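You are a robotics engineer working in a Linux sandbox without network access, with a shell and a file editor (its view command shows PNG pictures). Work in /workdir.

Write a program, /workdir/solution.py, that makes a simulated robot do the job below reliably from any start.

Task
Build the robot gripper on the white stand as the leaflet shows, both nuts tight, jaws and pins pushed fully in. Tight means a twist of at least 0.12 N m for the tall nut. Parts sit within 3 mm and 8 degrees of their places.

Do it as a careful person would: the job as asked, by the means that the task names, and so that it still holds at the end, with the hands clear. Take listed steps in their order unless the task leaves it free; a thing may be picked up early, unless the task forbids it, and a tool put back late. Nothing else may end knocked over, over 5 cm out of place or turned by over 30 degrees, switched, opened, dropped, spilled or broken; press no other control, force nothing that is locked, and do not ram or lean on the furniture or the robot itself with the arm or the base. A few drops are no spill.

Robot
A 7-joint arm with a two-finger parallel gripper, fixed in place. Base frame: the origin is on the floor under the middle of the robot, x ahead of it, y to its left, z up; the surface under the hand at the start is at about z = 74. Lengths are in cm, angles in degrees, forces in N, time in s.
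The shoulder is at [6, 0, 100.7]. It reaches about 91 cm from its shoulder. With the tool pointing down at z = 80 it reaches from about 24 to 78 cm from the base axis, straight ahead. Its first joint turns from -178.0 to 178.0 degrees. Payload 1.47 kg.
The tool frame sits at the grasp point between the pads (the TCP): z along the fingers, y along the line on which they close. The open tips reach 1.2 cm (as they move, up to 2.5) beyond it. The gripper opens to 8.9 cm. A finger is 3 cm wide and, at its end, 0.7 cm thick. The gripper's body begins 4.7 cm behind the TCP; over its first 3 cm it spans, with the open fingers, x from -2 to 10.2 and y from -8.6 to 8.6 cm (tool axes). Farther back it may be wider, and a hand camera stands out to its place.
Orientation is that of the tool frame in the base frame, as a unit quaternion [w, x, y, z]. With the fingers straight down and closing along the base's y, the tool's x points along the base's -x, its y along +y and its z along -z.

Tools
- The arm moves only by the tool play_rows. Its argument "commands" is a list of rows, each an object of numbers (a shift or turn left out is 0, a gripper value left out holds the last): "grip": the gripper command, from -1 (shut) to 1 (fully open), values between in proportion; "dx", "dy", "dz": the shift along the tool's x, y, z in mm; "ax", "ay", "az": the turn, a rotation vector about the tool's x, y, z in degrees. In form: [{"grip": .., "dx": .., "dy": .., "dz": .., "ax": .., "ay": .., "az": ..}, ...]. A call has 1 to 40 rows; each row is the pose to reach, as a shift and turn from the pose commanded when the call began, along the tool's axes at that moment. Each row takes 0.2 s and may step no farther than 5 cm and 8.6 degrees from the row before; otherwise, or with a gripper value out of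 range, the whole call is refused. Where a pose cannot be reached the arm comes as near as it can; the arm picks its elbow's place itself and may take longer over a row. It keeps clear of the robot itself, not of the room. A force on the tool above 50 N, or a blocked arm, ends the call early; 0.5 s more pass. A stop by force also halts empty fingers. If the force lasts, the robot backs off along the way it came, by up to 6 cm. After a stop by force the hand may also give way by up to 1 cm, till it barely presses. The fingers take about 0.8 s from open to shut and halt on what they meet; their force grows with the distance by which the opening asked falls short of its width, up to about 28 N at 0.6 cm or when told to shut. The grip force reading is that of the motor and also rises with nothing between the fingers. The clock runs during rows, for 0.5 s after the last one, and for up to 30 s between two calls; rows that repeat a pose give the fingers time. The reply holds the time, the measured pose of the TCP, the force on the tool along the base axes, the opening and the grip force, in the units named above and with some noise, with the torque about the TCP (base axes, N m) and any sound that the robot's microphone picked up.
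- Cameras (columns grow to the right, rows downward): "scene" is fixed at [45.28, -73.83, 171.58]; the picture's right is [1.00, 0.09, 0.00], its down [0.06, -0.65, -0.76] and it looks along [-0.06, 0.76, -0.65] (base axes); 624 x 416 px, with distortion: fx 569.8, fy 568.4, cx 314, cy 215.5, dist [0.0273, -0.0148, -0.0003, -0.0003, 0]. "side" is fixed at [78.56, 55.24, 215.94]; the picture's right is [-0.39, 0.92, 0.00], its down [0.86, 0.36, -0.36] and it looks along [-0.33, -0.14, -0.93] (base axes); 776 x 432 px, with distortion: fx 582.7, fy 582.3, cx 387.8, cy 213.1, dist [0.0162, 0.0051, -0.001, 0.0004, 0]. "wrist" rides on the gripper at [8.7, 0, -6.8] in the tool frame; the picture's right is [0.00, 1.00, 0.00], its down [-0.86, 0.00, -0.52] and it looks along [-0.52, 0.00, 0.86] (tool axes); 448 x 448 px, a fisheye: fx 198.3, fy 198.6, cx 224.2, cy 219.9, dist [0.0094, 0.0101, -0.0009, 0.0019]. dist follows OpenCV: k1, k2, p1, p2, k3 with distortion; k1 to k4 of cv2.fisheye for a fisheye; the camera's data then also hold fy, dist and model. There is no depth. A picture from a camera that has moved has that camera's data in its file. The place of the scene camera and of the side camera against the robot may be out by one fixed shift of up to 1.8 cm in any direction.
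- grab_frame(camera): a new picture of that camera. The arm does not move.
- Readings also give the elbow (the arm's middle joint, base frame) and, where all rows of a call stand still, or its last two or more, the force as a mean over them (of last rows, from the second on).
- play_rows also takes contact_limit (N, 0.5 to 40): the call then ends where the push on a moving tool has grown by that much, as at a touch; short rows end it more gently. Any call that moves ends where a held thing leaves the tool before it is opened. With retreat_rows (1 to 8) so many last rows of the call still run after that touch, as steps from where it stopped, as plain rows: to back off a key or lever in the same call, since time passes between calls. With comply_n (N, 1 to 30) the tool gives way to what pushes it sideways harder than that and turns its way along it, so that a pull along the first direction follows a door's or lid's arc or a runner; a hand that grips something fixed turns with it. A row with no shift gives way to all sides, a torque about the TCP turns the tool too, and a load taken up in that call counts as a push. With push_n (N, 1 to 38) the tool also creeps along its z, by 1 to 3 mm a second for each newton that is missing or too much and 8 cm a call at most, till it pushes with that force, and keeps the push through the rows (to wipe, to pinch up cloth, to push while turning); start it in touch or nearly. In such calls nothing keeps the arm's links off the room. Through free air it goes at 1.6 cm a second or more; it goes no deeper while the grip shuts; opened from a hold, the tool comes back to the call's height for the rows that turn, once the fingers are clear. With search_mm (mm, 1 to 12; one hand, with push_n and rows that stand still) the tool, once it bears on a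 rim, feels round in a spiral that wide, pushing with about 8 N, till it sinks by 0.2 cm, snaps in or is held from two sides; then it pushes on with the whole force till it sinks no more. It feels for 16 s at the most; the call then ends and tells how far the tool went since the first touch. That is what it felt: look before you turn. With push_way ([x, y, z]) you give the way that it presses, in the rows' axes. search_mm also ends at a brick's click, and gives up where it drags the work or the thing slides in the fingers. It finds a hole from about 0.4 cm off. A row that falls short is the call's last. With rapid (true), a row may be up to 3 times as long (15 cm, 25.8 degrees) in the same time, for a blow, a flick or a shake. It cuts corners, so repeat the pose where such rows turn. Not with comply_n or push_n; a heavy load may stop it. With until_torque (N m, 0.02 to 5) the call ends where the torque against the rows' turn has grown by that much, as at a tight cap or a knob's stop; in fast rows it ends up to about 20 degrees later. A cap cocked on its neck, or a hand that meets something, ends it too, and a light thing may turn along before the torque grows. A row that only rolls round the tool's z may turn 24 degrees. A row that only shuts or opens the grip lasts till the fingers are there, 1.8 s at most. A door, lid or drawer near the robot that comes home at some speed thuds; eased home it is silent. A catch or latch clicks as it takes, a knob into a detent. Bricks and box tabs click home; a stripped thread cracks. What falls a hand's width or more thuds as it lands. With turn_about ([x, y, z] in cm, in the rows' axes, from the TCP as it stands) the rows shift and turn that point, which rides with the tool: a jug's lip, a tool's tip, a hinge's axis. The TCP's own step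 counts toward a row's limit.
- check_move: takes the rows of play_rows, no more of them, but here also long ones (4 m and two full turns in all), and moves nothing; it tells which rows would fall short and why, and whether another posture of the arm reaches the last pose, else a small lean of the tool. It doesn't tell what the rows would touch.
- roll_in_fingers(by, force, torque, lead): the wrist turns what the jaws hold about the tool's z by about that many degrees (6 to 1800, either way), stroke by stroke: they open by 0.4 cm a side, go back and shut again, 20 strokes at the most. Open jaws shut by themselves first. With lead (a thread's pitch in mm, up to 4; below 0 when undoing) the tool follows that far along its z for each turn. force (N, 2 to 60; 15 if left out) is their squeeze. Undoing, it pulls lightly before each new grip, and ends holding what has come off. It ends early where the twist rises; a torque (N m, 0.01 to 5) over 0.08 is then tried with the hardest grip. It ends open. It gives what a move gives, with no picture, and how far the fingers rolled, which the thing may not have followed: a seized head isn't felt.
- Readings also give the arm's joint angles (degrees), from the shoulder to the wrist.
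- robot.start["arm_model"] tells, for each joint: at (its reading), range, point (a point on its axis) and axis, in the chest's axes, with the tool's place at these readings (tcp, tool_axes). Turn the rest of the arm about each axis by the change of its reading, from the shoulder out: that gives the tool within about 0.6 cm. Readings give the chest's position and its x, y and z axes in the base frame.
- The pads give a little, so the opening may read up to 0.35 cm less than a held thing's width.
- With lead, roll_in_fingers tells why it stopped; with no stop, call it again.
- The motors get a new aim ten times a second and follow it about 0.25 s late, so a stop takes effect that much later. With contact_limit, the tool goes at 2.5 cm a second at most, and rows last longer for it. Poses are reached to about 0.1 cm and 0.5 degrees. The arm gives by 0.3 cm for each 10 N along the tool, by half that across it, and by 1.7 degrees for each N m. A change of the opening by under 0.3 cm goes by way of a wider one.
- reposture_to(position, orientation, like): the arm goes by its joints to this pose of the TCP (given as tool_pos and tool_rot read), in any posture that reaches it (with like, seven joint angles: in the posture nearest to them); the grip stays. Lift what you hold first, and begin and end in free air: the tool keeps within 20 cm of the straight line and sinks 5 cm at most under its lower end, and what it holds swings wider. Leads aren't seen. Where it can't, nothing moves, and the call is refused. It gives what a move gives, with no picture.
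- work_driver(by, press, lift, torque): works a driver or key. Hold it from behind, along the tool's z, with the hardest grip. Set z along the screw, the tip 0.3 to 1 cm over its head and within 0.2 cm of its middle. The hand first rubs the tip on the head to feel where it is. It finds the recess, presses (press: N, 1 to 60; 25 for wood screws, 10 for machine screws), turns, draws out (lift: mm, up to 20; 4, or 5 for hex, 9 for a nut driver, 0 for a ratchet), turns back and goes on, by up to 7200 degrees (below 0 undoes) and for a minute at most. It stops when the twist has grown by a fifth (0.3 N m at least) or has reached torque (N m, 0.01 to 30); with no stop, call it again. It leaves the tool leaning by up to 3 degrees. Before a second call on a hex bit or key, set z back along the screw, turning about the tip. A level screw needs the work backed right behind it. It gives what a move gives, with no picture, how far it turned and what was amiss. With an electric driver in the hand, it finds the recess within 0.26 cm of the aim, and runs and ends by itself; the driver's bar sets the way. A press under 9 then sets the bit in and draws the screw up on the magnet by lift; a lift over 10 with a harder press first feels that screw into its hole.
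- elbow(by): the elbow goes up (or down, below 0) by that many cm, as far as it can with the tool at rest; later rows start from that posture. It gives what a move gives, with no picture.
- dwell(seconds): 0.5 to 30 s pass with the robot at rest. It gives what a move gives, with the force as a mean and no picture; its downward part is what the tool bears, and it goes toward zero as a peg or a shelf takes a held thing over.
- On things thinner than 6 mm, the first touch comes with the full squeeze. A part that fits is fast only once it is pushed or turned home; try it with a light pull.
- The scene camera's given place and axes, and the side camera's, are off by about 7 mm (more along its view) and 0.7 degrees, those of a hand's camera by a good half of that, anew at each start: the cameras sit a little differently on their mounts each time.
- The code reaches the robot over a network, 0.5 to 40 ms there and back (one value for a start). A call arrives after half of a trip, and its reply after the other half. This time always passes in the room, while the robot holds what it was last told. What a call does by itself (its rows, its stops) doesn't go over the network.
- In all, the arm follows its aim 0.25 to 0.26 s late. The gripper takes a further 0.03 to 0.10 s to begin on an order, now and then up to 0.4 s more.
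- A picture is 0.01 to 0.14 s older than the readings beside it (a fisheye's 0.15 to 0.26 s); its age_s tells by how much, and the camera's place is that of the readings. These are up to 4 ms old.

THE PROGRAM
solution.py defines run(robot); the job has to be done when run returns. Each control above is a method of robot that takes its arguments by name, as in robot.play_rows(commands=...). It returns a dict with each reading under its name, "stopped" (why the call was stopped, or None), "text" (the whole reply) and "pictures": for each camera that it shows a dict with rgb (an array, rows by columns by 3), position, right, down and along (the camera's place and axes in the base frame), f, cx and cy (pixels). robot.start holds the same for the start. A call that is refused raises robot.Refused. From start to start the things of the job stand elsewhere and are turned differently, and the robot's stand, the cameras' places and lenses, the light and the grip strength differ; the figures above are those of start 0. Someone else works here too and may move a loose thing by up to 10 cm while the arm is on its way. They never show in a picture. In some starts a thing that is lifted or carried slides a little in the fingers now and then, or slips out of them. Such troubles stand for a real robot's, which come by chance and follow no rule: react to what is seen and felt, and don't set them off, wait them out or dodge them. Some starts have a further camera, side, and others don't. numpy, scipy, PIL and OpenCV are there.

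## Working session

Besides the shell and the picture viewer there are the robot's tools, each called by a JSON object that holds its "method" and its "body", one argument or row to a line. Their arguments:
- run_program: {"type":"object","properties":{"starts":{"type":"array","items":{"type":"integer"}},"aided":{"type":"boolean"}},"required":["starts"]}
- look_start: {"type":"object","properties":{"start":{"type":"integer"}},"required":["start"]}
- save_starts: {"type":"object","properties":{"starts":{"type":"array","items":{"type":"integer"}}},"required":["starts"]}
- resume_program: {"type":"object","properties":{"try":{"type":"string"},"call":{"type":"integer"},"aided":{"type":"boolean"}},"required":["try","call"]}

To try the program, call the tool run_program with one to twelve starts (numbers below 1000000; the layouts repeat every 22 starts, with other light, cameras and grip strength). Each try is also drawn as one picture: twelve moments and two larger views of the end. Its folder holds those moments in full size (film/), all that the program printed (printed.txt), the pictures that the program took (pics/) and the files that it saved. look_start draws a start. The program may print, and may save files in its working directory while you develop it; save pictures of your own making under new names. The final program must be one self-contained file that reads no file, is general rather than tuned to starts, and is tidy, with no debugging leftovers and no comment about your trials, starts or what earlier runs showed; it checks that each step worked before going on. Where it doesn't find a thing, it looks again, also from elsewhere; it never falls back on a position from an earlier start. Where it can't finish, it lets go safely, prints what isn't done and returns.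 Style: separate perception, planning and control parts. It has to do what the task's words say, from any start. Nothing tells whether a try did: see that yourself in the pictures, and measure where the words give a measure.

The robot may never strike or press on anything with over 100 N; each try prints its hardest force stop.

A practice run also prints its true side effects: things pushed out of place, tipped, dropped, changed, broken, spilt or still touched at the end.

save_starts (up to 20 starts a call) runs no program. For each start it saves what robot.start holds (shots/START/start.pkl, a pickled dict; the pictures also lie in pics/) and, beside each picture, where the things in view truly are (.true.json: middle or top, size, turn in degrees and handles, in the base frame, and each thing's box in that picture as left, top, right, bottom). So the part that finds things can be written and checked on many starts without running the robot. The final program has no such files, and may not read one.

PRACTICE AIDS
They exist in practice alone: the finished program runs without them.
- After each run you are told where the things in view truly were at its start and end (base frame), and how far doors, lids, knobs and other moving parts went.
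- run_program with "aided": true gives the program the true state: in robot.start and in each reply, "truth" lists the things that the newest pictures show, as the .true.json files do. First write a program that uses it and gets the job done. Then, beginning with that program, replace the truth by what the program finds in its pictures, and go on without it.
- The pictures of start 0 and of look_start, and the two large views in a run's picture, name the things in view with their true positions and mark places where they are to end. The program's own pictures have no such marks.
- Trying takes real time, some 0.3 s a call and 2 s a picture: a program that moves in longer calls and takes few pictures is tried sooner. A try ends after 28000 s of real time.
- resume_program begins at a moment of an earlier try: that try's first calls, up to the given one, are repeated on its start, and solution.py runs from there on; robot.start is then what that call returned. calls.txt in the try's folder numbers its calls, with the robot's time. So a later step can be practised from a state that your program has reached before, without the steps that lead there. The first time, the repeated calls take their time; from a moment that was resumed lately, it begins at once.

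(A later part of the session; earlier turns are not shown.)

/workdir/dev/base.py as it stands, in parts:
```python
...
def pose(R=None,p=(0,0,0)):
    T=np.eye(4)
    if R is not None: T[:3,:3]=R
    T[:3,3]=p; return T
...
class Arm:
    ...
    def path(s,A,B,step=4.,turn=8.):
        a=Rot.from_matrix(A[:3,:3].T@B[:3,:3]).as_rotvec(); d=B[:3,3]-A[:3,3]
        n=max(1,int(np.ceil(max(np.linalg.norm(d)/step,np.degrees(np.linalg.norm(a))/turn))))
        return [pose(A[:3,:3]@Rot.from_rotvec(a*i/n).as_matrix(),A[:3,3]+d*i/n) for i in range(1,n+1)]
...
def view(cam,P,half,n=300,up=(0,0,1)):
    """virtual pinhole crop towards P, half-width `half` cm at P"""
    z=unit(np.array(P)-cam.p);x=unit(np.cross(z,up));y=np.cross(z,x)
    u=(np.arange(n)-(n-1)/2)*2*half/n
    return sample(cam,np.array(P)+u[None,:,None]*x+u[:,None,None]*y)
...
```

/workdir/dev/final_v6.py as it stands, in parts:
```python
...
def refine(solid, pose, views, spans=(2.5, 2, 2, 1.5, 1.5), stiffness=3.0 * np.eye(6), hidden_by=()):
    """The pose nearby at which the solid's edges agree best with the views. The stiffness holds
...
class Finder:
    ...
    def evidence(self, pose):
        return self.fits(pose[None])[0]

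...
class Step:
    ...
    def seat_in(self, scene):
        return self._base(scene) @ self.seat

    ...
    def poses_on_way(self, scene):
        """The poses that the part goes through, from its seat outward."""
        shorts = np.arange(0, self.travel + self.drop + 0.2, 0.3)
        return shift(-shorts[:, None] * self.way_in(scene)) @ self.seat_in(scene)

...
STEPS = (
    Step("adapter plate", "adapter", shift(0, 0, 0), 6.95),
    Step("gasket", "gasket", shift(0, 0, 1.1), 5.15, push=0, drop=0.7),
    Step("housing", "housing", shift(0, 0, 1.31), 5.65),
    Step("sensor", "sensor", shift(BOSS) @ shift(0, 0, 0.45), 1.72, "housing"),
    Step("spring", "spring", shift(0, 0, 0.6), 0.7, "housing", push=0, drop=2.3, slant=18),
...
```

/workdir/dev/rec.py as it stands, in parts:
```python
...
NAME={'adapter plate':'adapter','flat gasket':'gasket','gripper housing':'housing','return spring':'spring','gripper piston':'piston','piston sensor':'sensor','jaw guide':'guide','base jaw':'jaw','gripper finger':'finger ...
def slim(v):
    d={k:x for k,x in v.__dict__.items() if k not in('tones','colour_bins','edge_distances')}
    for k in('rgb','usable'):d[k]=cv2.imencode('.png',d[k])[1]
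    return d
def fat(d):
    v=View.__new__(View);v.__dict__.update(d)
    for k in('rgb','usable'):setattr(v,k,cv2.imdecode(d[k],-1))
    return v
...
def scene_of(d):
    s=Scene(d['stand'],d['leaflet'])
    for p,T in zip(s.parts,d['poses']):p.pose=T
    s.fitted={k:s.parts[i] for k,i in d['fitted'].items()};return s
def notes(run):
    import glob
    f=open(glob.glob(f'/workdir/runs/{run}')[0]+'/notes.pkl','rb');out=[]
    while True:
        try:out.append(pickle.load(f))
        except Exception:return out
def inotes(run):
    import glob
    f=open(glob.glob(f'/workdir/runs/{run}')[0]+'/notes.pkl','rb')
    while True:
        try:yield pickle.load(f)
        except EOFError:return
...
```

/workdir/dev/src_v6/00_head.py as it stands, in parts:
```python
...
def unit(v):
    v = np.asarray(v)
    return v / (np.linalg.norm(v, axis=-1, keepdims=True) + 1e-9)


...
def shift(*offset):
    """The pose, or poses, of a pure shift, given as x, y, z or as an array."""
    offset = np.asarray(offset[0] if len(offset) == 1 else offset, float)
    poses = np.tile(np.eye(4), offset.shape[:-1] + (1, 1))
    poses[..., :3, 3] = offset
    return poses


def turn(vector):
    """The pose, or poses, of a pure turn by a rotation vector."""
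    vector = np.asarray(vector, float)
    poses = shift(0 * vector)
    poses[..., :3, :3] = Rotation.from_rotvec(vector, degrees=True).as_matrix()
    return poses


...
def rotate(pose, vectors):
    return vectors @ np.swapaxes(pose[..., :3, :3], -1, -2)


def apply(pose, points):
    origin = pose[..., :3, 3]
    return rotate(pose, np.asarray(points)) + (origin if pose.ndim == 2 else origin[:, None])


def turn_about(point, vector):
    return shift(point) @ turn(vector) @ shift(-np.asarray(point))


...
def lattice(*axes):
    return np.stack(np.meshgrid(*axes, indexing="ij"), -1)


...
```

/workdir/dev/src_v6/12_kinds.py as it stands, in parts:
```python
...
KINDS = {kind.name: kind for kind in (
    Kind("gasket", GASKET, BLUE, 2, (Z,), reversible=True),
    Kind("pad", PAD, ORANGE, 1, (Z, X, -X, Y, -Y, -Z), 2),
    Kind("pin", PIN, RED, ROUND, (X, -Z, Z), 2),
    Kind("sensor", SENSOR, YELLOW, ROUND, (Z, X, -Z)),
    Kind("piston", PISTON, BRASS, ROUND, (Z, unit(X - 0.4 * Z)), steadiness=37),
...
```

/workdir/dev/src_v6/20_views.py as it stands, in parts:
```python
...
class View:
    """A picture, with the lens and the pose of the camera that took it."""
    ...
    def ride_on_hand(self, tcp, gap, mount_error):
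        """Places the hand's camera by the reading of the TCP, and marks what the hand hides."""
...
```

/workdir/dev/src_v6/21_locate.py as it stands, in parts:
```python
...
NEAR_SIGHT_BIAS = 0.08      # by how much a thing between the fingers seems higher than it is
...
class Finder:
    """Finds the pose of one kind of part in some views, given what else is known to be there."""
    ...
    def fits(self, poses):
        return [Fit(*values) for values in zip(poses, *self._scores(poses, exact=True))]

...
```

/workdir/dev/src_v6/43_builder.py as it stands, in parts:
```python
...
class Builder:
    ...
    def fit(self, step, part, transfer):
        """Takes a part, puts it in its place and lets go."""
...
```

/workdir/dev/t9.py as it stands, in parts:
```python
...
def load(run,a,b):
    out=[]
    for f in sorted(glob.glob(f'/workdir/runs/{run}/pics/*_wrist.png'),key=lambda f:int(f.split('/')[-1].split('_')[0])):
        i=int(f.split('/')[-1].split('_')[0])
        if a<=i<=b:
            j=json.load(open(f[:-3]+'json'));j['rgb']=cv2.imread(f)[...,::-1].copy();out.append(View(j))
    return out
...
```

```bash
cd /workdir && cat dev/t6.py; echo ------; cat dev/e2.py; ls -la data | head -30 | awk '{print $5,$9}' | tr '\n' ';'; sed -n 1,30p src/12_kinds.py
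```

```text
from rec import *
import glob,sys
t0=time.time();cnt=0
for d in sorted(glob.glob(f'/workdir/runs/{sys.argv[1]}_start*')):
    run=d.split('/')[-1]
    for i,n in enumerate(inotes(run)):
        if n['tag']!='ready' or not n['views']:continue
        k,T=n['things'][0];kind=KINDS[k];m=apply(T,kind.solid.middle)
        c=[np.array(x['centre']) for x in n['truth'] or () if NAME.get(x['name'])==k and np.linalg.norm(x['centre']-m)<3]
        tr=c[0]-m if c else None
        P=slide_in_fingers(kind,T,fat(n['views'][0]),scene_of(n['state']));cnt+=1
        if P is not None or (tr is not None and np.linalg.norm(tr)>.2):
            print(run,i,k,'true',tr,'found',None if P is None else (apply(P,kind.solid.middle)-m,round(separation(P,T)[1])),flush=True)
print(cnt,(time.time()-t0)/cnt)
------
from ed import *
sub('32_','shift(BOSS) @ shift(0, 0, 0.5), 1.67','shift(BOSS) @ shift(0, 0, 0.45), 1.72')
sub('11_','rod(YELLOW, 1.48, [1.9, 4.15, (4.3, -0.12)])','rod(YELLOW, 1.48, [1.95, 4.23, (4.38, -0.12)])')
sub('31_','end_grip(4.3, 0.3, 0.3)','end_grip(4.38, 0.3, 0.3)')
sub('40_','MOST_ROWS = 40','MOST_ROWS = 24')
sub('40_','''        self.grey = None
''','''        self.grey = None
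        self.felt_slip = False
''')
sub('40_','''    def play(self, poses''','''    def command(self, control, **arguments):
        """Calls one of the robot's controls. Returns why it was stopped, if it was."""
        self.reading = control(**arguments)
        if "left the tool" in (self.reading["stopped"] or ""):
            self.pose, self.felt_slip = self.measured, True
            raise Mishap("the part has slipped out of the fingers")
        return self.reading["stopped"]

    def play(self, poses''')
between('40_','        self.reading = self.robot.play_rows','    def set_gap','''        stopped = self.command(self.robot.play_rows, commands=rows, **options)
        way = np.vstack([self.pose[None], line(self.pose, poses[-1], 0.01, 0.1)])
        distances, angles = separation(self.measured, way)
        nearest = (distances + 0.05 * angles).argmin() if stopped else -1
        gave_way = "push_n" in options or distances[nearest] > 0.4 or angles[nearest] > 3
        self.pose = self.measured if gave_way else way[nearest]
        return bool(stopped)

    def follow(self, poses, **options):
        """Runs through any number of poses. Returns whether it was stopped."""
        return any(self.play(np.array(poses[first:first + MOST_ROWS]), **options)
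                   for first in range(0, len(poses), MOST_ROWS))

    def move(self, target, step=3.0, **options):
        """Goes straight to a pose. Returns whether it was stopped."""
        return self.follow(line(self.pose, target, step, ROW_TURN), **options)

    def is_at(self, pose):
        distance, angle = separation(self.measured, pose)
        return distance < 0.5 and angle < 3

''')
sub('40_','MOST_ROWS = 24\n','MOST_ROWS = 24\nROW_TURN = 7.0\n')
between('40_','''            try:
                self.reading = self.robot.reposture_to(''','    def picture','''            try:
                stopped = self.command(self.robot.reposture_to, position=target[:3, 3].tolist(),
                                       orientation=[w, x, y, z], like=like.tolist())
            except self.robot.Refused:
                continue
            self.pose = self.measured if stopped else target
            if stopped:
                raise Mishap(stopped)
            return True
        return False

    def roll(self, **options):
        """Turns what is between the fingers, stroke by stroke. Returns whether the twist rose."""
        stopped = self.command(self.robot.roll_in_fingers, **options)
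        self.pose = self.measured
        return bool(stopped)

    def rest(self, seconds):
        self.command(self.robot.dwell, seconds=seconds)

    def twist(self):
        """The torque on the tool about its z, as a mean of some readings."""
        torques = []
        for _ in range(8):
            self.rest(0.5)
            torques.append(self.reading["torque"])
        note("torques", np.array(torques) @ self.pose[:3, 2])
        return np.mean(torques, axis=0) @ self.pose[:3, 2]

''')
# hand
sub('41_','''        points = [hand_points(round(opening), 3.0) for opening in (arm.gap, gap) if opening is not None]
        if self.held:
            points.append(apply(self.in_hand, self.held.kind.solid.points[:60]))
        points = np.vstack(points)
''','''        points = self._points(arm.gap, arm.gap if gap is None else gap)
''')
between('41_','    def _swing','    def hover','''    def carry_to(self, target):
        """Brings the held part to a pose slowly and low, so that it cannot fall far."""
        arm = self.arm
        lifted = shift(CARRY_MARGIN * Z) @ arm.pose
        path = carrying_path(self.kinematics, self.scene, lifted, target, self._points(arm.gap))
        rows = list(line(arm.pose, lifted, 0.7, ROW_TURN))
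        for pose in () if path is None else path:
            rows.extend(line(rows[-1], pose, 2.0, ROW_TURN))
        if arm.follow(rows):
            raise Mishap(arm.reading["stopped"])
        if path is not None and arm.is_at(path[-1]):
            self.go(target, step=1.5)
        else:
            note("nocarry", path is None, arm.joints)
            self.fly_to(target)

    def _points(self, *gaps):
        """Points of the hand at some openings, and of what it holds, in the tool frame."""
        points = [hand_points(gap, 3.0) for gap in set(map(round, gaps))]
        if self.held:
            points.append(apply(self.in_hand, self.held.kind.solid.points[:100]))
        return np.vstack(points)

    def _swing(self, target, posture):
        arm, kinematics = self.arm, self.kinematics
        stops = joint_stops(kinematics, arm.joints, posture)
        for pose, joints in zip([*kinematics.tool_poses(np.array(stops))[:-1], target], stops):
            if not arm.swing_to(pose, joints):
                note("straight", self.arm.joints, joints)
                rows = [arm.pose]
                for between in (*kinematics.tool_poses(np.linspace(arm.joints, joints, 6)[1:-1]), pose):
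                    rows.extend(line(rows[-1], between, 3.0, ROW_TURN))
                if arm.follow(rows):
                    raise Mishap(arm.reading["stopped"])
        if not arm.is_at(target):
            raise Mishap("the arm does not reach its aim")

''')
between('41_','    def grasp','    def release','''    def grasp(self, part, hold):
        """Comes along the fingers to a part and shuts them on it."""
        arm = self.arm
        part.misses += (hold.tool,)
        for force in (5, 8):
            if separation(arm.pose, hold.tool)[0] > 0.25:
                arm.move(hold.tool, step=0.5, contact_limit=force)
            if np.linalg.norm(arm.reading["ft_force"]) > 3:
                break
        if separation(arm.pose, hold.tool)[0] > 0.25:
            note("met", separation(arm.pose, hold.tool)[0], arm.reading["ft_force"])
            self.go(hold.tool @ shift(-BACK_OFF * Z))
            raise Mishap("the fingers met something on their way to the part")
        arm.set_gap(0)
        note("shut", arm.gap, hold.width, (inverse(hold.tool) @ arm.measured)[:3, 3], arm.reading["ft_force"])
        if not -0.45 < arm.gap - hold.width < 0.15:
            self.release(hold.opening)
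            raise Mishap("the fingers did not close on the part")
        self.held, self.width, self.in_hand = part, arm.gap, inverse(hold.tool) @ hold.part
        self.in_hand[[0, 2], 3] = (inverse(arm.measured) @ hold.part)[[0, 2], 3]
        part.misses, part.doubts, arm.felt_slip = (), 0, False
        part.lose()

    def check_hold(self):
        """Feels whether the part is still between the fingers; if not, it counts as missing."""
        arm = self.arm
        arm.rest(1.0)
        if arm.felt_slip or arm.gap < 0.15:
            self.held.pose = arm.measured @ self.in_hand
            self.held.lose()
            self.held = None
            if arm.gap > 0.15:
                arm.set_gap(arm.gap + 0.6)

''')
sub('41_','''        for force in (5, 8):
            if separation(arm.pose, hold.tool)[0] > 0.25:
                arm.move(hold.tool, step=0.5, contact_limit=force)
            if np.linalg.norm(arm.reading["ft_force"]) > 3:
                break
''','''        arm.move(hold.tool, step=0.5, contact_limit=5)
''')
sub('41_','        self.fly_to(shift(1.8 * Z) @ self.aim(hold))','        self.carry_to(shift(CARRY_MARGIN * Z) @ self.aim(hold))')
# eyes
sub('42_','''        self.spot_missing(wide + close[4:])
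''','''        fit = Finder(STAND_KIND, close, scene).evidence(stand)
        note("stand", fit.edges, fit.colour, fit.shown)
        if fit.edges < 0.25:
            raise Mishap("the stand does not show clearly")
        self.spot_missing(wide + close[4:])
        return True
''')
sub('12_','''

@dataclass(eq=False)
class Part:''','''STAND_KIND = Kind("stand", STAND, METAL, 1, (Z,))


@dataclass(eq=False)
class Part:''')
sub('42_','np.random.uniform(-5, 5, 2), np.random.uniform(-3, 0)','CHANCE.uniform(-5, 5, 2), CHANCE.uniform(-3, 0)')
between('42_','    def locate',None,'''    def locate(self, part):
        """Measures a loose part's pose from near by. One that keeps showing unclearly, and is
        found nowhere else, is accepted in the end."""
        if part.pose is None:
            self.seek(part)
        kind, place = part.kind, apply(part.pose, part.kind.mark)
        views = self.look_at(part.middle, count=4 if part.doubts else 3)
        self.review(views, place, part)
        finder = Finder(kind, views, self.scene, part)
        fit = finder.search(place, 0.5, usual_lean(kind), [part.pose])
        if fit.edges < SURE_EDGES * kind.crispness and fit.colour > -0.5:
            note("unsure", part.kind.name, fit.edges, fit.colour, things=[(part.kind.name, fit.pose)])
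            fit = finder.search(place, 1.3, 60, [fit.pose])
        note("locate", part.kind.name, fit.edges, fit.colour, *separation(fit.pose, part.pose), views=views, things=[(part.kind.name, fit.pose)])
        if fit.quality < LEAST_QUALITY or fit.edges < (LEAST_EDGES - 0.05 * part.doubts) * kind.crispness:
            part.lose()
            part.doubts += fit.quality > LEAST_QUALITY
            self.ruled_out[kind].append(place)
            self.spot_missing(views, [part])
            raise Mishap(f"the {kind.name} is not where it was seen")
        part.pose = fit.pose
        self.ruled_out[kind].clear()

    def confirm(self, part):
        """Makes sure with one more picture that a part still lies where it was measured."""
        view = self.arm.picture()
        fit = Finder(part.kind, [view], self.scene, part).evidence(part.pose)
        note("before", fit.edges, fit.colour, fit.shown, views=[view], things=[(part.kind.name, part.pose)])
        least = (0.33 - 0.06 * part.doubts) * part.kind.crispness
        if fit.shown > 0.5 and max(fit.edges, fit.quality) < least:
            part.doubts += fit.quality > ABSENT_QUALITY
            raise Mishap(f"the {part.kind.name} has been moved")

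    def follow_held(self):
        """Looks whether the held part has slid in the fingers, and allows for that."""
        hand, view = self.hand, self.arm.picture()
        pose = slide_in_fingers(hand.held.kind, self.arm.measured @ hand.in_hand, view, self.scene)
        note("ready", self.arm.gap, views=[view], things=[(hand.held.kind.name, self.arm.measured @ hand.in_hand)])
        if pose is not None:
            note("slid", *separation(pose, self.arm.measured @ hand.in_hand), things=[(hand.held.kind.name, pose)])
            hand.in_hand = inverse(self.arm.measured) @ pose

    def inspect(self, step, part):
        """Finds a part at its seat or on its way there; if it is not there, it counts as missing."""
        scene, solid = self.scene, part.kind.solid
        middle = apply(step.seat_in(scene), solid.middle)
        views = self.look_at(middle, slant=step.slant)
        part.pose = None
        self.follow_fitted(views)
        finder, seat = Finder(part.kind, views, scene), step.seat_in(scene)
        guess = max(finder.fits(step.poses_on_way(scene)), key=lambda fit: fit.score).pose
        fit = max((finder.evidence(refine(solid, pose, views, hidden_by=finder.others))
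                   for pose in (seat, guess)), key=lambda fit: fit.score)
        part.pose = fit.pose
        note("check", fit.edges, fit.colour, fit.shown, np.array(step.misfit(part, scene)), views=views, things=[(step.kind, fit.pose)])
        if fit.quality < ABSENT_QUALITY or fit.edges < ABSENT_EDGES:
            part.lose()
        self.review(views, middle, part)

    def follow_fitted(self, views):
        """Measures anew the fitted parts that can slide, and those on which others are to sit."""
        scene = self.scene
        needed = {step.support for step in STEPS if step.title not in scene.fitted}
        for step in STEPS:
            part = scene.fitted.get(step.title)
            if part and step.tail:
                self._follow_slide(step, views)
            elif part and step.title in needed and not step.support:
                pose = refine(part.kind.solid, part.pose, views, (2, 2, 1.5), LEVEL_ONLY, scene.things(part))
                note("support", step.title, (inverse(part.pose) @ pose)[:3, 3], rotation_vector(inverse(part.pose) @ pose)[2], things=[(step.kind, pose)])
                part.pose = pose

    def _follow_slide(self, step, views):
        """Finds how far out a jaw or a pin stands, and moves what rides on it along."""
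        scene = self.scene
        stack = [scene.fitted[title] for title in step.stack(scene)]
        inward = step.misfit(stack[0], scene)[0] - np.arange(-0.25, 2.0, 0.05)
        moves = shift(inward[:, None] * step.way_in(scene))
        merits = -0.03 * np.abs(inward)
        for part in stack:
            fits = Finder(part.kind, views, scene, *stack).fits(moves @ part.pose)
            merits += np.array([fit.quality for fit in fits]) / len(stack)
        for part in stack:
            part.pose = moves[merits.argmax()] @ part.pose
        note("slide", step.title, step.misfit(stack[0], scene)[0], merits.max(), things=[(step.kind, stack[0].pose)])

    def audit(self):
        """A last look at the gripper. Steps whose parts are not in place count as not done."""
        scene = self.scene
        views = self.look_at(scene.fitted["jaw guide"].middle + 3 * Z, slant=45, count=4, distance=18)
        self.follow_fitted(views)
        for step in STEPS:
            part = scene.fitted.get(step.title)
            if part and step.kind in ("jaw", "finger", "pin", "pad"):
                fit = Finder(part.kind, views, scene, part).evidence(part.pose)
                note("audit", step.title, fit.edges, fit.colour, fit.shown, np.array(step.misfit(part, scene)), views=views[:4 * (step is STEPS[-1])], things=[(step.kind, part.pose)])
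                if fit.quality < ABSENT_QUALITY:
                    for title in step.stack(scene):
                        scene.fitted.pop(title).lose()
        return True
''')
# builder
between('43_','ATTEMPTS = 12','class Builder','''ATTEMPTS = 14
FULLY_IN = 0.2
TIGHT_TWIST = 0.125


''')
between('43_','            except Mishap as mishap','    def shift_aside','''            except (Mishap, self.arm.robot.Refused) as mishap:
                print(f"{title}: {mishap}")
                note("MISHAP", str(mishap))
        return False

    def free_hand(self):
        """Puts down whatever is still in the hand."""
        hand = self.hand
        if hand.held:
            hand.check_hold()
        if hand.held:
            hold = self.planner.put_back(hand.held, hand.in_hand, hand.width)
            if not hold:
                raise Mishap(f"there is no place to put down the {hand.held.kind.name}")
            hand.set_down(hold)

    def take(self, part, hold):
        self.hand.hover(hold)
        self.eyes.confirm(part)
        self.hand.grasp(part, hold)

''')
sub('43_','''        self.hand.lift()
        self.hand.set_down(transfer.leave)''','''        self.hand.set_down(transfer.leave)''')
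between('43_','    def work_on',None,'''    def work_on(self, step):
        """Makes one move toward a step. Returns whether the step is done."""
        scene, part = self.scene, self.planner.part_for(step)
        if step.is_near(part, scene):
            self.eyes.inspect(step, part)
            if not step.screwed and self.accept(step, part):
                return True
        if part.pose is None or not step.has_begun(part, scene):
            self.eyes.locate(part)
        move = self.planner.next_move(step, part)
        if move and move.part is not part:
            self.eyes.locate(move.part)
            move = self.planner.next_move(step, part)
        if not move:
            raise Mishap(f"the hand has no room at the {part.kind.name}")
        note("plan", move.part.kind.name, move.final, move.transfer.cost, move.transfer.take.width, angle_between(move.transfer.take.tool[:3, 2], -Z), angle_between(move.transfer.leave.tool[:3, 2], -Z))
        if not move.final:
            self.shift_aside(move.part, move.transfer)
            return False
        self.fit(step, part, move.transfer)
        self.eyes.inspect(step, part)
        if not self.accept(step, part):
            raise Mishap("the part does not sit in its place")
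        return True

    def fit(self, step, part, transfer):
        """Takes a part, puts it in its place and lets go."""
        hand, hold, way = self.hand, transfer.leave, step.way_in(self.scene)
        stand_off = shift(-(step.travel + STAND_OFF) * way)
        begun = step.has_begun(part, self.scene)
        self.take(part, transfer.take)
        if not begun:
            hand.carry_to(stand_off @ hand.aim(hold))
            self.eyes.follow_held()
        for spiral in (3, 5):
            short = self.insert(step, hand.aim(hold), spiral, 0.15 if begun else 0.35)
            if short < min(0.65 * step.travel, 1.0):
                break
            hand.go(shift(short * way) @ stand_off @ self.arm.pose, step=0.5)
            self.eyes.follow_held()
        else:
            raise Mishap("the part does not go in")
        if step.screwed:
            self.screw_down(step, hold)
        hand.release(hold.opening)

    def insert(self, step, goal, spiral, tolerance):
        """Guides the held part in, feeling for the way in a spiral where it catches, and pushes it
        home. Returns how far the tool stays short of its goal."""
        arm, way = self.arm, step.way_in(self.scene)

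        def remaining():
            return (goal[:3, 3] - arm.measured[:3, 3]) @ way

        stages = (step.travel + 0.6, 0.5), (step.travel - 0.4, 0.15), (-0.2 if step.push else 0, 0.4)
        for short, pace in stages:
            if short < remaining() and arm.move(shift(-short * way) @ goal, step=pace, contact_limit=5):
                break
        note("in", arm.reading["stopped"] is not None, remaining(), arm.reading["ft_force"])
        if step.push and remaining() < 0.6:
            arm.press(way, step.push)
            note("push", remaining(), arm.reading["ft_force"], arm.reading.get("heard"))
        before = np.inf
        while tolerance < remaining() < before - 0.25:
            before = remaining()
            arm.press(way, max(step.push, 8), search_mm=spiral)
            note("search", remaining(), arm.reading["ft_force"], arm.reading.get("heard"), (arm.reading["stopped"] or "")[17:50])
        return remaining()

    def screw_down(self, step, hold):
        """Turns the nut down by its head, with the fingertips clear of the guide, till it is tight."""
        arm, hand = self.arm, self.hand
        nut, seat = hand.held, step.seat_in(self.scene)
        height = np.clip((arm.measured @ hand.in_hand - seat)[2, 3], 0, step.drop)
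        nut.pose, hand.held = shift(height * Z) @ seat, None
        arm.set_gap(hold.opening)
        seated = seat[:3, 3] + (1.8 + tip_reach(hold.width)) * Z
        hand.go(shift(seated + height * Z - arm.pose[:3, 3]) @ arm.pose)
        for _ in range(6):
            resists = arm.roll(by=1800, force=28, torque=0.15, lead=1.0)
            note("roll", arm.reading["fingers rolled"], arm.reading["stopped"], arm.measured[:3, 3] - seated)
            if (resists or arm.pose[2, 3] < seated[2] - 0.1) and self.tighten(hold) >= TIGHT_TWIST:
                return
            hand.go(raised(arm.pose, seated[2]))
        hand.release(hold.opening)
        raise Mishap("the nut does not come tight")

    def tighten(self, hold):
        """One slow stroke with the hardest grip. Returns the twist that the nut stands."""
        arm = self.arm
        if arm.joints[6] > 0:
            self.hand.go(arm.pose @ turn(-60 * Z))
        idle = arm.twist()
        arm.set_gap(0)
        arm.follow(line(arm.pose, arm.pose @ turn(60 * Z), 1.0, 4.0))
        note("stroke", np.array(arm.reading["torque"]) @ arm.pose[:3, 2], arm.reading["ft_force"], arm.reading["grip_force"], arm.gap)
        twist = idle - arm.twist()
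        note("twist", twist, idle)
        arm.set_gap(hold.opening)
        return twist

    def accept(self, step, part):
        """Counts a step as done if its part has been seen in its place."""
        if part.pose is None or not step.is_seated(part, self.scene):
            return False
        part.pose = step.squared(part.pose, self.scene)
        self.scene.fitted[step.title] = part
        return True

    def stands_out(self, step):
        """Whether a fitted jaw or pin is not fully in."""
        part = self.scene.fitted.get(step.title)
        return bool(step.tail and part and step.misfit(part, self.scene)[0] > FULLY_IN)

    def push_home(self, steps):
        """Pushes fitted jaws or pins against their stops with the shut fingers, and looks at them."""
        for step in steps:
            touch, way = step.pushing_pose(self.kinematics, self.scene), step.way_in(self.scene)
            part = self.scene.fitted[step.title]
            behind = shift(-(max(step.misfit(part, self.scene)[0], 0) + 1.0) * way) @ touch
            self.hand.fly_to(behind, gap=0)
            self.arm.move(shift(0.5 * way) @ touch, step=0.15, contact_limit=4)
            self.arm.press(way, 10)
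            note("home", step.title, (self.arm.measured[:3, 3] - touch[:3, 3]) @ way, self.arm.reading["ft_force"])
            self.hand.go(shift(-1.0 * way) @ self.arm.pose, step=0.5)
        self.eyes.follow_fitted(self.eyes.look_at(part.middle, slant=step.slant))
        return not any(map(self.stands_out, steps))

    def undone(self):
        return [step for step in STEPS if step.title not in self.scene.fitted or self.stands_out(step)]

    def build(self):
        """Goes through the steps in their order, and stops at one that cannot be done."""
        if self.arm.grey is None and not self.attempt("survey", self.eyes.survey):
            return
        note("STEP", -1, "surveyed")
        for part in self.scene.loose():
            self.attempt("clearing the stand", self.clear_stand, part)
        for _ in range(2 * len(STEPS)):
            step = self.undone()[0]
            note("STEP", STEPS.index(step), step.title)
            work = (self.push_home, [step]) if self.stands_out(step) else (self.work_on, step)
            if not self.attempt(step.title, *work):
                return
            if not self.undone():
                note("STEP", 17, "home")
                self.attempt("last push", self.push_home, [step for step in STEPS if step.tail])
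                self.attempt("last look", self.eyes.audit)
            if not self.undone():
                return

    def stand_clear(self):
        self.hand.fly_to(waiting_pose(self.scene.stand), OPEN_GAP)
        return True


def run(robot):
    stand, _ = find_stand_roughly([View(picture) for picture in robot.start["pictures"].values()])
    scene = Scene(stand, stand @ shift(0, 18, TABLE_IN_STAND))
    builder = Builder(Arm(robot), Kinematics(robot.start), scene)
    note("BUILDER", builder=builder)
    try:
        builder.build()
    finally:
        builder.attempt("standing clear", builder.stand_clear)
        undone = [step.title for step in builder.undone()]
        print("Not done: " + ", ".join(undone) if undone else "The gripper is built.")
''')
sub('/workdir/dev/rec.py',"B.append(b);b.build()","B.append(b);b.build();b.stand_clear()")
sub('/workdir/dev/rec.py',"""    except Done:pass
    note('END')""","""    except Done:pass
    except Exception:
        import traceback;print('CRASH',traceback.format_exc(),file=log,flush=True)
    note('END',[s.title for s in B[0].undone()][:2])""")
sub('/workdir/dev/rec.py',"    lib.note=note\n","    lib.note=note;lib.print=lambda *a:None\n")
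 ;4096 .;4096 ..;4010 cal.pkl;3394482 col.pkl;322018 h3.pkl;964029 h4.pkl;100025213 held.pkl;9074115 leaf.pkl;608 mount.pkl;46235259 parts.pkl;3219 scene0.pkl;3219 scene10.pkl;3219 scene13.pkl;3219 scene14.pkl;3219 scene15.pkl;3219 scene17.pkl;3219 scene2.pkl;3219 scene20.pkl;3219 scene3.pkl;3219 scene7.pkl;3219 scene8.pkl;3219 scene9.pkl;40107397 set0.pkl;41932493 set10.pkl;37065921 set13.pkl;41932397 set14.pkl;37674269 set15.pkl;38282526 set17.pkl;40107392 set2.pkl;ROUND = 0


@dataclass(eq=False)
class Kind:
    """A kind of part."""
    name: str
    solid: Solid
    material: int      # the material that gives it away in a picture
    symmetry: int      # how many turns about its z look alike, or ROUND
    rests: tuple       # its directions that point up when it lies on a level surface, usual first
    count: int = 1
    reversible: bool = False      # whether it is the same upside down
    crispness: float = 1.0        # how plainly the solid's edges show on the real part
    steadiness: float = 0.0       # from what lean it safely falls back on its foot

    @cached_property
    def mark(self):
        """The middle of its telling material."""
        skin = self.solid.skin
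        return skin[skin[:, 6] == self.material, :3].mean(0)

    def nearest_rest(self, up):
        """Of the directions that can point up, the nearest to a given one."""
        rests = self.rests
        if self.symmetry == ROUND:
            rests = [np.r_[unit(up[:2]) * np.hypot(*rest[:2]), rest[2]] for rest in rests]
        elif self.symmetry == 2:
            rests = [*rests, *(rest * (-1, -1, 1) for rest in rests)]
        return max(rests, key=lambda rest: rest @ up)
```

```bash
cd /workdir/dev && cat > t14.py <<'E'
# collects the in-hand pictures with truth into data/ready.pkl
from rec import *
import glob
out=[]
for d in sorted(glob.glob('/workdir/runs/0*_start*')):
    run=d.split('/')[-1]
    if int(run[:3])<14 or not os.path.exists(d+'/notes.pkl'):continue
    try:
        for i,n in enumerate(inotes(run)):
            if n['tag']!='ready' or not n['views']:continue
            k,T=n['things'][0];m=apply(T,KINDS[k].solid.middle)
            c=[np.array(x['centre']) for x in n['truth'] or () if NAME.get(x['name'])==k and np.linalg.norm(x['centre']-m)<3]
            out.append((run,i,k,T,c[0]-m if c else None,n['views'][0],n['state']))
    except Exception as e:print(run,e)
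pickle.dump(out,open('/workdir/data/ready.pkl','wb'));print(len(out),sum(o[2]=='spring' for o in out))
E
python t14.py
cat > t15.py <<'E'
from rec import *
import json,sys
D=pickle.load(open('/workdir/data/ready.pkl','rb'))
def extra():
    o=next(o for o in D if o[0]=='041_start5013' and o[2]=='spring');s=o[6]
    f='/workdir/runs/040_start5013/pics/283_wrist'
    j=json.load(open(f+'.json'));j['rgb']=cv2.imread(f+'.png')[...,::-1].copy()
    v=View(j);v.ride_on_hand([47.12,-11.92,87.24],2.9,s['E']);v.grey=s['grey']
    return ('040_5013',0,'spring',shift(47.1,-11.92,85.3-.775-.05),np.zeros(3),slim(v),s)
D.append(extra())
def table(kind,pose,view,scene):
    closing = view.tool[:3, 1]
    down = unit(closing * closing[2] - Z)
    ways, slides, tips = lattice((0, 90, -90), np.arange(-0.12, 2.5, 0.06), (-15, -8, 0, 8, 15)).reshape(-1, 3, 1).transpose(1, 0, 2)
    moves = slides * rotate(turn(ways * closing), down[None])[:, 0]
    poses = shift(moves) @ turn_about(apply(pose, kind.solid.middle), tips * closing) @ pose
    finder = Finder(kind, [view], scene)
    q = np.array([[fit.edges,fit.colour] for batch in np.split(poses, 3) for fit in finder.fits(shift(-NEAR_SIGHT_BIAS * down) @ batch)])
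    return ways[:,0],slides[:,0],tips[:,0],moves,q
if __name__=='__main__':
    from multiprocessing import Pool
    def f(i):
        o=D[i];return table(KINDS[o[2]],o[3],fat(o[5]),scene_of(o[6]))
    with Pool(2) as p:R=p.map(f,range(len(D)),20)
    pickle.dump([(o[0],o[1],o[2],o[4],r) for o,r in zip(D,R)],open('/workdir/data/ready_tab.pkl','wb'))
E
time python t15.py
cat > t16.py <<'E'
import pickle,numpy as np
np.set_printoptions(precision=2,suppress=True)
R=pickle.load(open('/workdir/data/ready_tab.pkl','rb'))
for run,i,k,tr,(w,s,t,mv,q) in sorted(R,key=lambda r:r[2]):
    m=q@(.7,.3)-(0.007*abs(t)+.04*s+.03*(w!=0))
    base=m[(s<.15)&(t==0)].max();b=np.where(s>=.15,m,-9).argmax()
    hit=m[b]>base+.02 and m.argmax()==b
    if hit or (tr is not None and np.linalg.norm(tr)>.27):
        print(run[:3]+run[9:],k,'true',tr,'HIT' if hit else 'miss',mv[b],int(t[b]),'%.2f+%.2f'%(base,m[b]-base))
print('spring margins',np.sort([ (lambda m:m[s>=.15].max()-m[(s<.15)&(t==0)].max())(q@(.7,.3)-(0.007*abs(t)+.04*s+.03*(w!=0))) for run,i,k,tr,(w,s,t,mv,q) in R if k=='spring'])[-14:])
E
python t16.py
```

```text
772 46
01543 adapter true [ 0.    0.04 -0.76] HIT [ 0.   -0.   -0.48] 0 0.19+0.14
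02156 finger true [-0.02  0.05 -0.3 ] HIT [-0.  -0.  -0.3] 0 0.44+0.07
02158 finger true [ 0.42 -0.35 -2.36] HIT [ 0.01  0.01 -1.5 ] 0 0.10+0.16
0282013 finger true [ 0.91 -0.45 -2.64] miss [-0.   -0.   -0.18] 0 0.20+0.01
02823 gasket true [ 0.02  0.02 -0.16] HIT [-0.   -0.   -0.24] 0 0.63+0.16
02156 guide true [-0.03 -0.04 -0.4 ] HIT [-0.  -0.  -0.3] 0 0.41+0.06
01729 housing true [ 0.03  0.08 -0.51] HIT [ 0.   -0.   -0.54] 0 0.43+0.16
01724 jaw true [ 0.05  0.02 -0.3 ] HIT [ 0.    0.   -0.36] -8 0.47+0.03
01729 jaw true [-0.11  0.13 -1.91] HIT [ 0.01  0.01 -2.1 ] 0 0.30+0.11
01729 jaw true [-0.01 -0.02 -0.31] HIT [ 0.    0.   -0.36] 0 0.30+0.19
01729 jaw true [-0.02  0.04 -0.33] HIT [ 0.   0.  -0.3] 0 0.13+0.16
02158 jaw true [ 0.23 -0.21 -1.78] HIT [ 0.    0.   -1.32] 0 0.25+0.13
02158 jaw true [-0.    0.05 -0.5 ] HIT [ 0.    0.   -0.36] 0 0.10+0.12
0282013 nut true [ 0.04  0.05 -0.32] HIT [ 0.   0.  -0.3] 0 0.45+0.28
01724 pad true [ 0.01  0.01 -0.26] HIT [ 0.   0.  -0.3] 0 0.34+0.30
01724 pad true [ 0.01  0.04 -0.81] HIT [-0.   -0.   -0.78] 0 0.22+0.41
02156 pad true [ 0.03 -0.   -0.24] HIT [ 0.    0.   -0.24] 0 0.44+0.31
01541 pin true [-1.15  0.02 -0.02] HIT [-1.2   0.01  0.  ] 0 0.14+0.44
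01541 pin true [-1.24 -0.28  1.16] miss [ 0.    0.08 -0.29] 0 0.41+-0.00
01541 pin true [-1.25 -0.28  1.24] HIT [ 0.    0.11 -0.47] 8 0.38+0.02
0282012 pin true [ 0.13 -0.02 -0.01] HIT [-0.   -0.05 -0.17] 0 0.53+0.03
01722 spring true [-0.11 -0.15 -0.27] miss [-0.    0.   -0.18] 8 0.33+-0.03
02158 spring true [-0.1  -0.11 -0.01] HIT [-0.17 -0.17 -0.  ] 0 0.37+0.03
spring margins [-0.03 -0.03 -0.03 -0.02 -0.02 -0.02 -0.02 -0.02 -0.02 -0.02 -0.02 -0.01
 -0.    0.03]
real	9m17.113s
user	17m58.107s
sys	0m14.552s
```

```bash
cd /workdir/dev && python - <<'E'
import json,glob,numpy as np
np.set_printoptions(precision=2,suppress=True)
C=np.array([[0,1,0],[-.856,0,-.517],[-.517,0,.856]]).T
def tool(f):
    j=json.load(open(f));T=np.array([j['right'],j['down'],j['along']]).T@C.T
    return j['position']-T@[8.7,0,-6.8],T[:,2],T[:,0]
for n in (262,265,268,275,283):print(n,*tool(f'/workdir/runs/040_start5013/pics/{n}_wrist.json'))
for f in sorted(glob.glob('/workdir/runs/041_start5013/pics/*_wrist.json'))[-2:]:print(f[-14:],*tool(f))
E
python zoom.py 040_start5013 38.5 22.9 75.6 260 280 4 4
```

```text
262 [38.32 23.47 84.19] [-0. -0. -1.] [-0.  1. -0.]
265 [38.94 22.78 84.18] [-0. -0. -1.] [ 0.97 -0.26 -0.  ]
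268 [38.05 22.33 84.17] [ 0.  0. -1.] [-0.5  -0.86 -0.  ]
275 [38.39 22.65 81.8 ] [-0. -0. -1.] [ 0.82  0.57 -0.  ]
283 [ 47.05 -11.94  87.28] [-0.  0. -1.] [ 0.97 -0.26 -0.  ]
329_wrist.json [38.34 22.93 81.68] [ 0. -0. -1.] [ 0.74  0.67 -0.  ]
337_wrist.json [ 47.14 -12.09  87.32] [-0. -0. -1.] [ 0.86 -0.5  -0.  ]
```

View /workdir/pics/v.png

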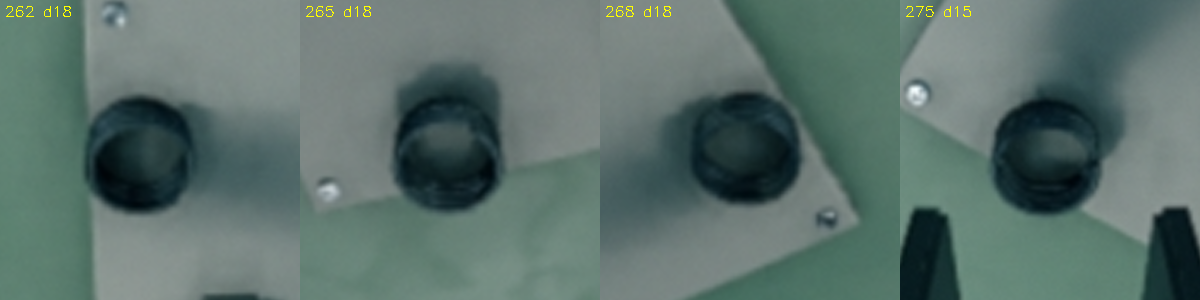

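```bash
cd /workdir && grep -n "BACK_OFF =" src/*; grep -n -A3 "def tip_reach" src/*; grep -n -i "spring" src/31_grasps.py; cat > solution.py <<'E'
import numpy as np
def run(robot):
    q=robot.start
    r=robot.grab_frame(camera='wrist')
    print(q['stopped'],q['tool_pos'],q['tool_rot'],q['finger_gap'],q['grip_force'],q['ft_force'])
    for t in r.get('truth') or ():
        if t['name'] in('return spring',): print('   ',t['name'],np.array(t['centre']),t.get('tilt'))
E
```

```text
src/31_grasps.py:92:BACK_OFF = 3.5
src/11_shapes.py:89:def tip_reach(gap):
src/11_shapes.py-90-    """How far the fingertips lie beyond the TCP; the fingers swing on links 5.5 cm long."""
src/11_shapes.py-91-    return np.sqrt(5.5 ** 2 - (gap / 2 - 0.9) ** 2) - 2.97
src/11_shapes.py-92-
29:    "spring": [round_grip(3.0, 0, 1.55), end_grip(1.55, 1.1, 1.1)],
```

{"method": "resume_program", "body": {
  "try": "040_start5013",
  "call": 245,
  "aided": true
}}

```text
start 5013: the program ran to its end; ended at 361 s after 1 calls; force stops 0; side effects: pg spring is still touched; picture: runs/045_start5013/film.png
truly, at the start (base frame, cm): adapter plate middle [58.8, 1.4, 75.1], turned -10.0 degrees; flat gasket middle [51.6, 10.9, 75.8], turned -88.0 degrees; gripper housing middle [52.8, 30.8, 76.2], turned 115.0 degrees; return spring middle [38.5, 22.9, 75.6], turned -42.0 degrees; gripper piston middle [37.2, 2.9, 76.5], turned 21.0 degrees; piston sensor middle [47.8, 20.3, 77.0], turned -153.0 degrees; jaw guide middle [48.7, -30.7, 75.8], turned 164.0 degrees; base jaw middle [32.9, -46.8, 76.8], turned -125.0 degrees; gripper finger middle [30.9, -41.3, 77.1], turned -136.0 degrees; locking pin middle [35.2, -15.6, 74.7], turned -80.0 degrees; finger pad middle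 [46.0, -49.4, 75.8], turned 93.0 degrees; base jaw middle [56.3, -12.6, 76.0], turned 163.0 degrees; gripper finger middle [30.0, -33.6, 77.1], turned 140.0 degrees; locking pin middle [61.3, -39.3, 74.7], turned -170.0 degrees; finger pad middle [30.5, -13.0, 75.0], turned -173.0 degrees; tall nut middle [27.8, -29.3, 75.3], turned 102.0 degrees
truly, at the end (base frame, cm): adapter plate middle [47.0, -12.0, 77.5], turned -90.0 degrees; flat gasket middle [47.0, -12.0, 78.2], turned 90.0 degrees; gripper housing middle [47.0, -13.1, 80.1], turned -90.0 degrees; return spring middle [38.5, 22.8, 75.6], turned -42.0 degrees; gripper piston middle [37.2, 2.9, 76.5], turned 21.0 degrees; piston sensor middle [44.3, -15.6, 80.9], turned 82.0 degrees; jaw guide middle [48.7, -30.7, 75.8], turned 164.0 degrees; base jaw middle [32.9, -46.8, 76.8], turned -125.0 degrees; gripper finger middle [30.9, -41.3, 77.1], turned -136.0 degrees; locking pin middle [35.2, -15.6, 74.7], turned -80.0 degrees; finger pad middle [46.0, -49.4, 75.8], turned 93.0 degrees; base jaw middle [61.7, -18.2, 76.0], turned 162.0 degrees; gripper finger middle [30.0, -33.6, 77.1], turned 140.0 degrees; locking pin middle [61.3, -39.3, 74.7], turned -170.0 degrees; finger pad middle [30.5, -13.0, 75.0], turned -173.0 degrees; tall nut middle [27.8, -29.3, 75.3], turned 102.0 degrees
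None [38.53, 22.82, 78.14] [0.001, 0.953, 0.302, -0.003] 2.9 27.5 [0.2, 0.1, 1.0]
    return spring [38.5 22.8 75.6] 0
```

```bash
cd /workdir && cp dev/final_v6.py solution.py && cat dev/ed2.py && cd dev && cat > t17.py <<'E'
from rec import *
import json
import t15
o=t15.D[-1];s=o[6];kind=KINDS['spring'];scene=scene_of(s);view=fat(o[5])
def table(pose):
    closing = view.tool[:3, 1]
    down = unit(closing * closing[2] - Z)
    ways, slides, tips = lattice((0, 90, -90,180), np.arange(-0.12, 1.3, 0.06), (-15, -8, 0, 8, 15)).reshape(-1, 3, 1).transpose(1, 0, 2)
    moves = slides * rotate(turn(ways * closing), down[None])[:, 0]
    poses = shift(moves) @ turn_about(apply(pose, kind.solid.middle), tips * closing) @ pose
    q = np.array([fit.quality for fit in Finder(kind, [view], scene).fits(shift(-NEAR_SIGHT_BIAS * down) @ poses)])
    w,sl,t=ways[:,0],slides[:,0],tips[:,0]
    m=q-(0.007*abs(t)+.04*sl+.03*(w!=0))
    print('base %.2f'%m[(sl<.15)&(t==0)].max(),*['| way %d s %.2f tip %d m %.3f'%(a,sl[b],t[b],m[b]) for a in (0,90,-90,180) for b in [np.where(w==a,m,-9).argmax()]])
for d in ((0,0,0),(0,-.1,0),(0,.1,0),(.1,0,0),(-.1,0,0),(0,0,-.1)):
    table(shift(d)@shift(47.1,-11.92,84.7-.775))
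def V(n):
    f=f'/workdir/runs/040_start5013/pics/{n}_wrist';j=json.load(open(f+'.json'));j['rgb']=cv2.imread(f+'.png')[...,::-1].copy()
    C=np.array([[0,1,0],[-.856,0,-.517],[-.517,0,.856]]).T;T=np.array([j['right'],j['down'],j['along']]).T@C.T
    v=View(j);v.ride_on_hand(j['position']-T@[8.62,0,-6.8],8.9,s['E']);v.grey=s['grey'];return v
step=STEPS[4];solid=kind.solid
for ns in ((294,297,301),(304,307,310),(327,330,333),(336,340,343)):
    views=list(map(V,ns));finder=Finder(kind,views,scene);t0=time.time()
    def show(tag,fit):print(ns[0],tag,apply(fit.pose,solid.middle),fit.pose[:3,2],'%.1f e%.2f c%.2f'%(fit.score,fit.edges,fit.colour),'%.1fs'%(time.time()-t0))
    guess=max(finder.fits(step.poses_on_way(scene)),key=lambda f:f.score).pose
    show('level',max((finder.evidence(refine(solid,p,views,hidden_by=finder.others)) for p in (step.seat_in(scene),guess)),key=lambda f:f.score))
    P=[turn_about(apply(p,solid.middle),a*rotate(turn(y*Z),X))@p for p in step.poses_on_way(scene)[-4:] for y in range(0,360,30) for a in (20,40)]
    fs=sorted(finder.fits(np.array(P)),key=lambda f:-f.score)
    for f in fs[:2]:show('askew',finder.evidence(refine(solid,f.pose,views,hidden_by=finder.others)))
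E
python t17.py; grep -n "ABSENT_QUALITY =\|LEAST_QUALITY\b.*=\|LEAST_EDGES.*=\|SURE_EDGES.*=" ../src/*.py | head -4
```

```text
def rep(f,a,b):
    f='/workdir/src/'+f.removesuffix('.py')+'.py';s=open(f).read();assert s.count(a)==1,(f,a,s.count(a));open(f,'w').write(s.replace(a,b))
def btw(f,a,b,c):
    f='/workdir/src/'+f.removesuffix('.py')+'.py';s=open(f).read();i=s.index(a);j=s.index(b,i) if b else len(s);open(f,'w').write(s[:i]+c+s[j:])
base 0.28 | way 0 s -0.12 tip 0 m 0.282 | way 90 s -0.12 tip 0 m 0.264 | way -90 s 0.48 tip -8 m 0.426 | way 180 s 0.66 tip 0 m 0.374
base 0.28 | way 0 s -0.12 tip 0 m 0.280 | way 90 s -0.12 tip 0 m 0.270 | way -90 s 0.60 tip -8 m 0.413 | way 180 s 0.72 tip 0 m 0.366
base 0.29 | way 0 s -0.12 tip 0 m 0.286 | way 90 s -0.12 tip 0 m 0.267 | way -90 s 0.42 tip -8 m 0.367 | way 180 s 0.36 tip -8 m 0.347
base 0.27 | way 0 s 0.00 tip 0 m 0.275 | way 90 s 0.00 tip 0 m 0.245 | way -90 s 0.60 tip -8 m 0.419 | way 180 s 0.78 tip 0 m 0.347
base 0.28 | way 0 s -0.06 tip 0 m 0.282 | way 90 s -0.06 tip 0 m 0.255 | way -90 s 0.42 tip -8 m 0.429 | way 180 s 0.60 tip 0 m 0.413
base 0.28 | way 0 s 0.00 tip 0 m 0.282 | way 90 s 0.00 tip 0 m 0.252 | way -90 s 0.66 tip -8 m 0.438 | way 180 s 0.78 tip 0 m 0.384
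294 level [ 47.04 -12.03  81.87] [-0.01 -0.    1.  ] 0.4 e0.37 c-0.26 0.2s
294 askew [ 47.03 -12.05  82.05] [-0.35  0.03  0.94] 1.4 e0.44 c-0.30 0.8s
294 askew [ 47.03 -12.03  82.03] [-0.31  0.16  0.94] 0.9 e0.41 c-0.29 0.9s
304 level [ 47.05 -12.06  81.86] [0.   0.01 1.  ] -0.2 e0.35 c-0.28 0.2s
304 askew [ 47.04 -12.06  82.09] [-0.33  0.03  0.94] 0.9 e0.41 c-0.31 0.8s
304 askew [ 47.01 -12.06  82.06] [-0.29  0.19  0.94] 1.0 e0.42 c-0.30 0.8s
327 level [ 47.06 -12.03  81.77] [-0.01  0.03  1.  ] -0.6 e0.34 c-0.29 0.2s
327 askew [ 47.05 -12.04  82.17] [-0.37  0.02  0.93] 0.4 e0.40 c-0.32 0.8s
327 askew [ 47.04 -12.05  82.08] [-0.01  0.36  0.93] -0.1 e0.37 c-0.29 0.9s
336 level [ 47.03 -12.02  81.79] [ 0.05 -0.02  1.  ] 0.1 e0.36 c-0.28 0.2s
336 askew [ 47.02 -12.01  82.1 ] [-0.34  0.01  0.94] 0.5 e0.41 c-0.32 0.8s
336 askew [ 47.04 -12.04  81.76] [ 0.27 -0.14  0.95] -0.2 e0.35 c-0.26 0.8s
../src/21_locate.py:271:LEAST_QUALITY = 0.33
../src/21_locate.py:272:ABSENT_QUALITY = 0.1
../src/21_locate.py:273:SURE_EDGES = 0.55
../src/21_locate.py:274:LEAST_EDGES = 0.47
```

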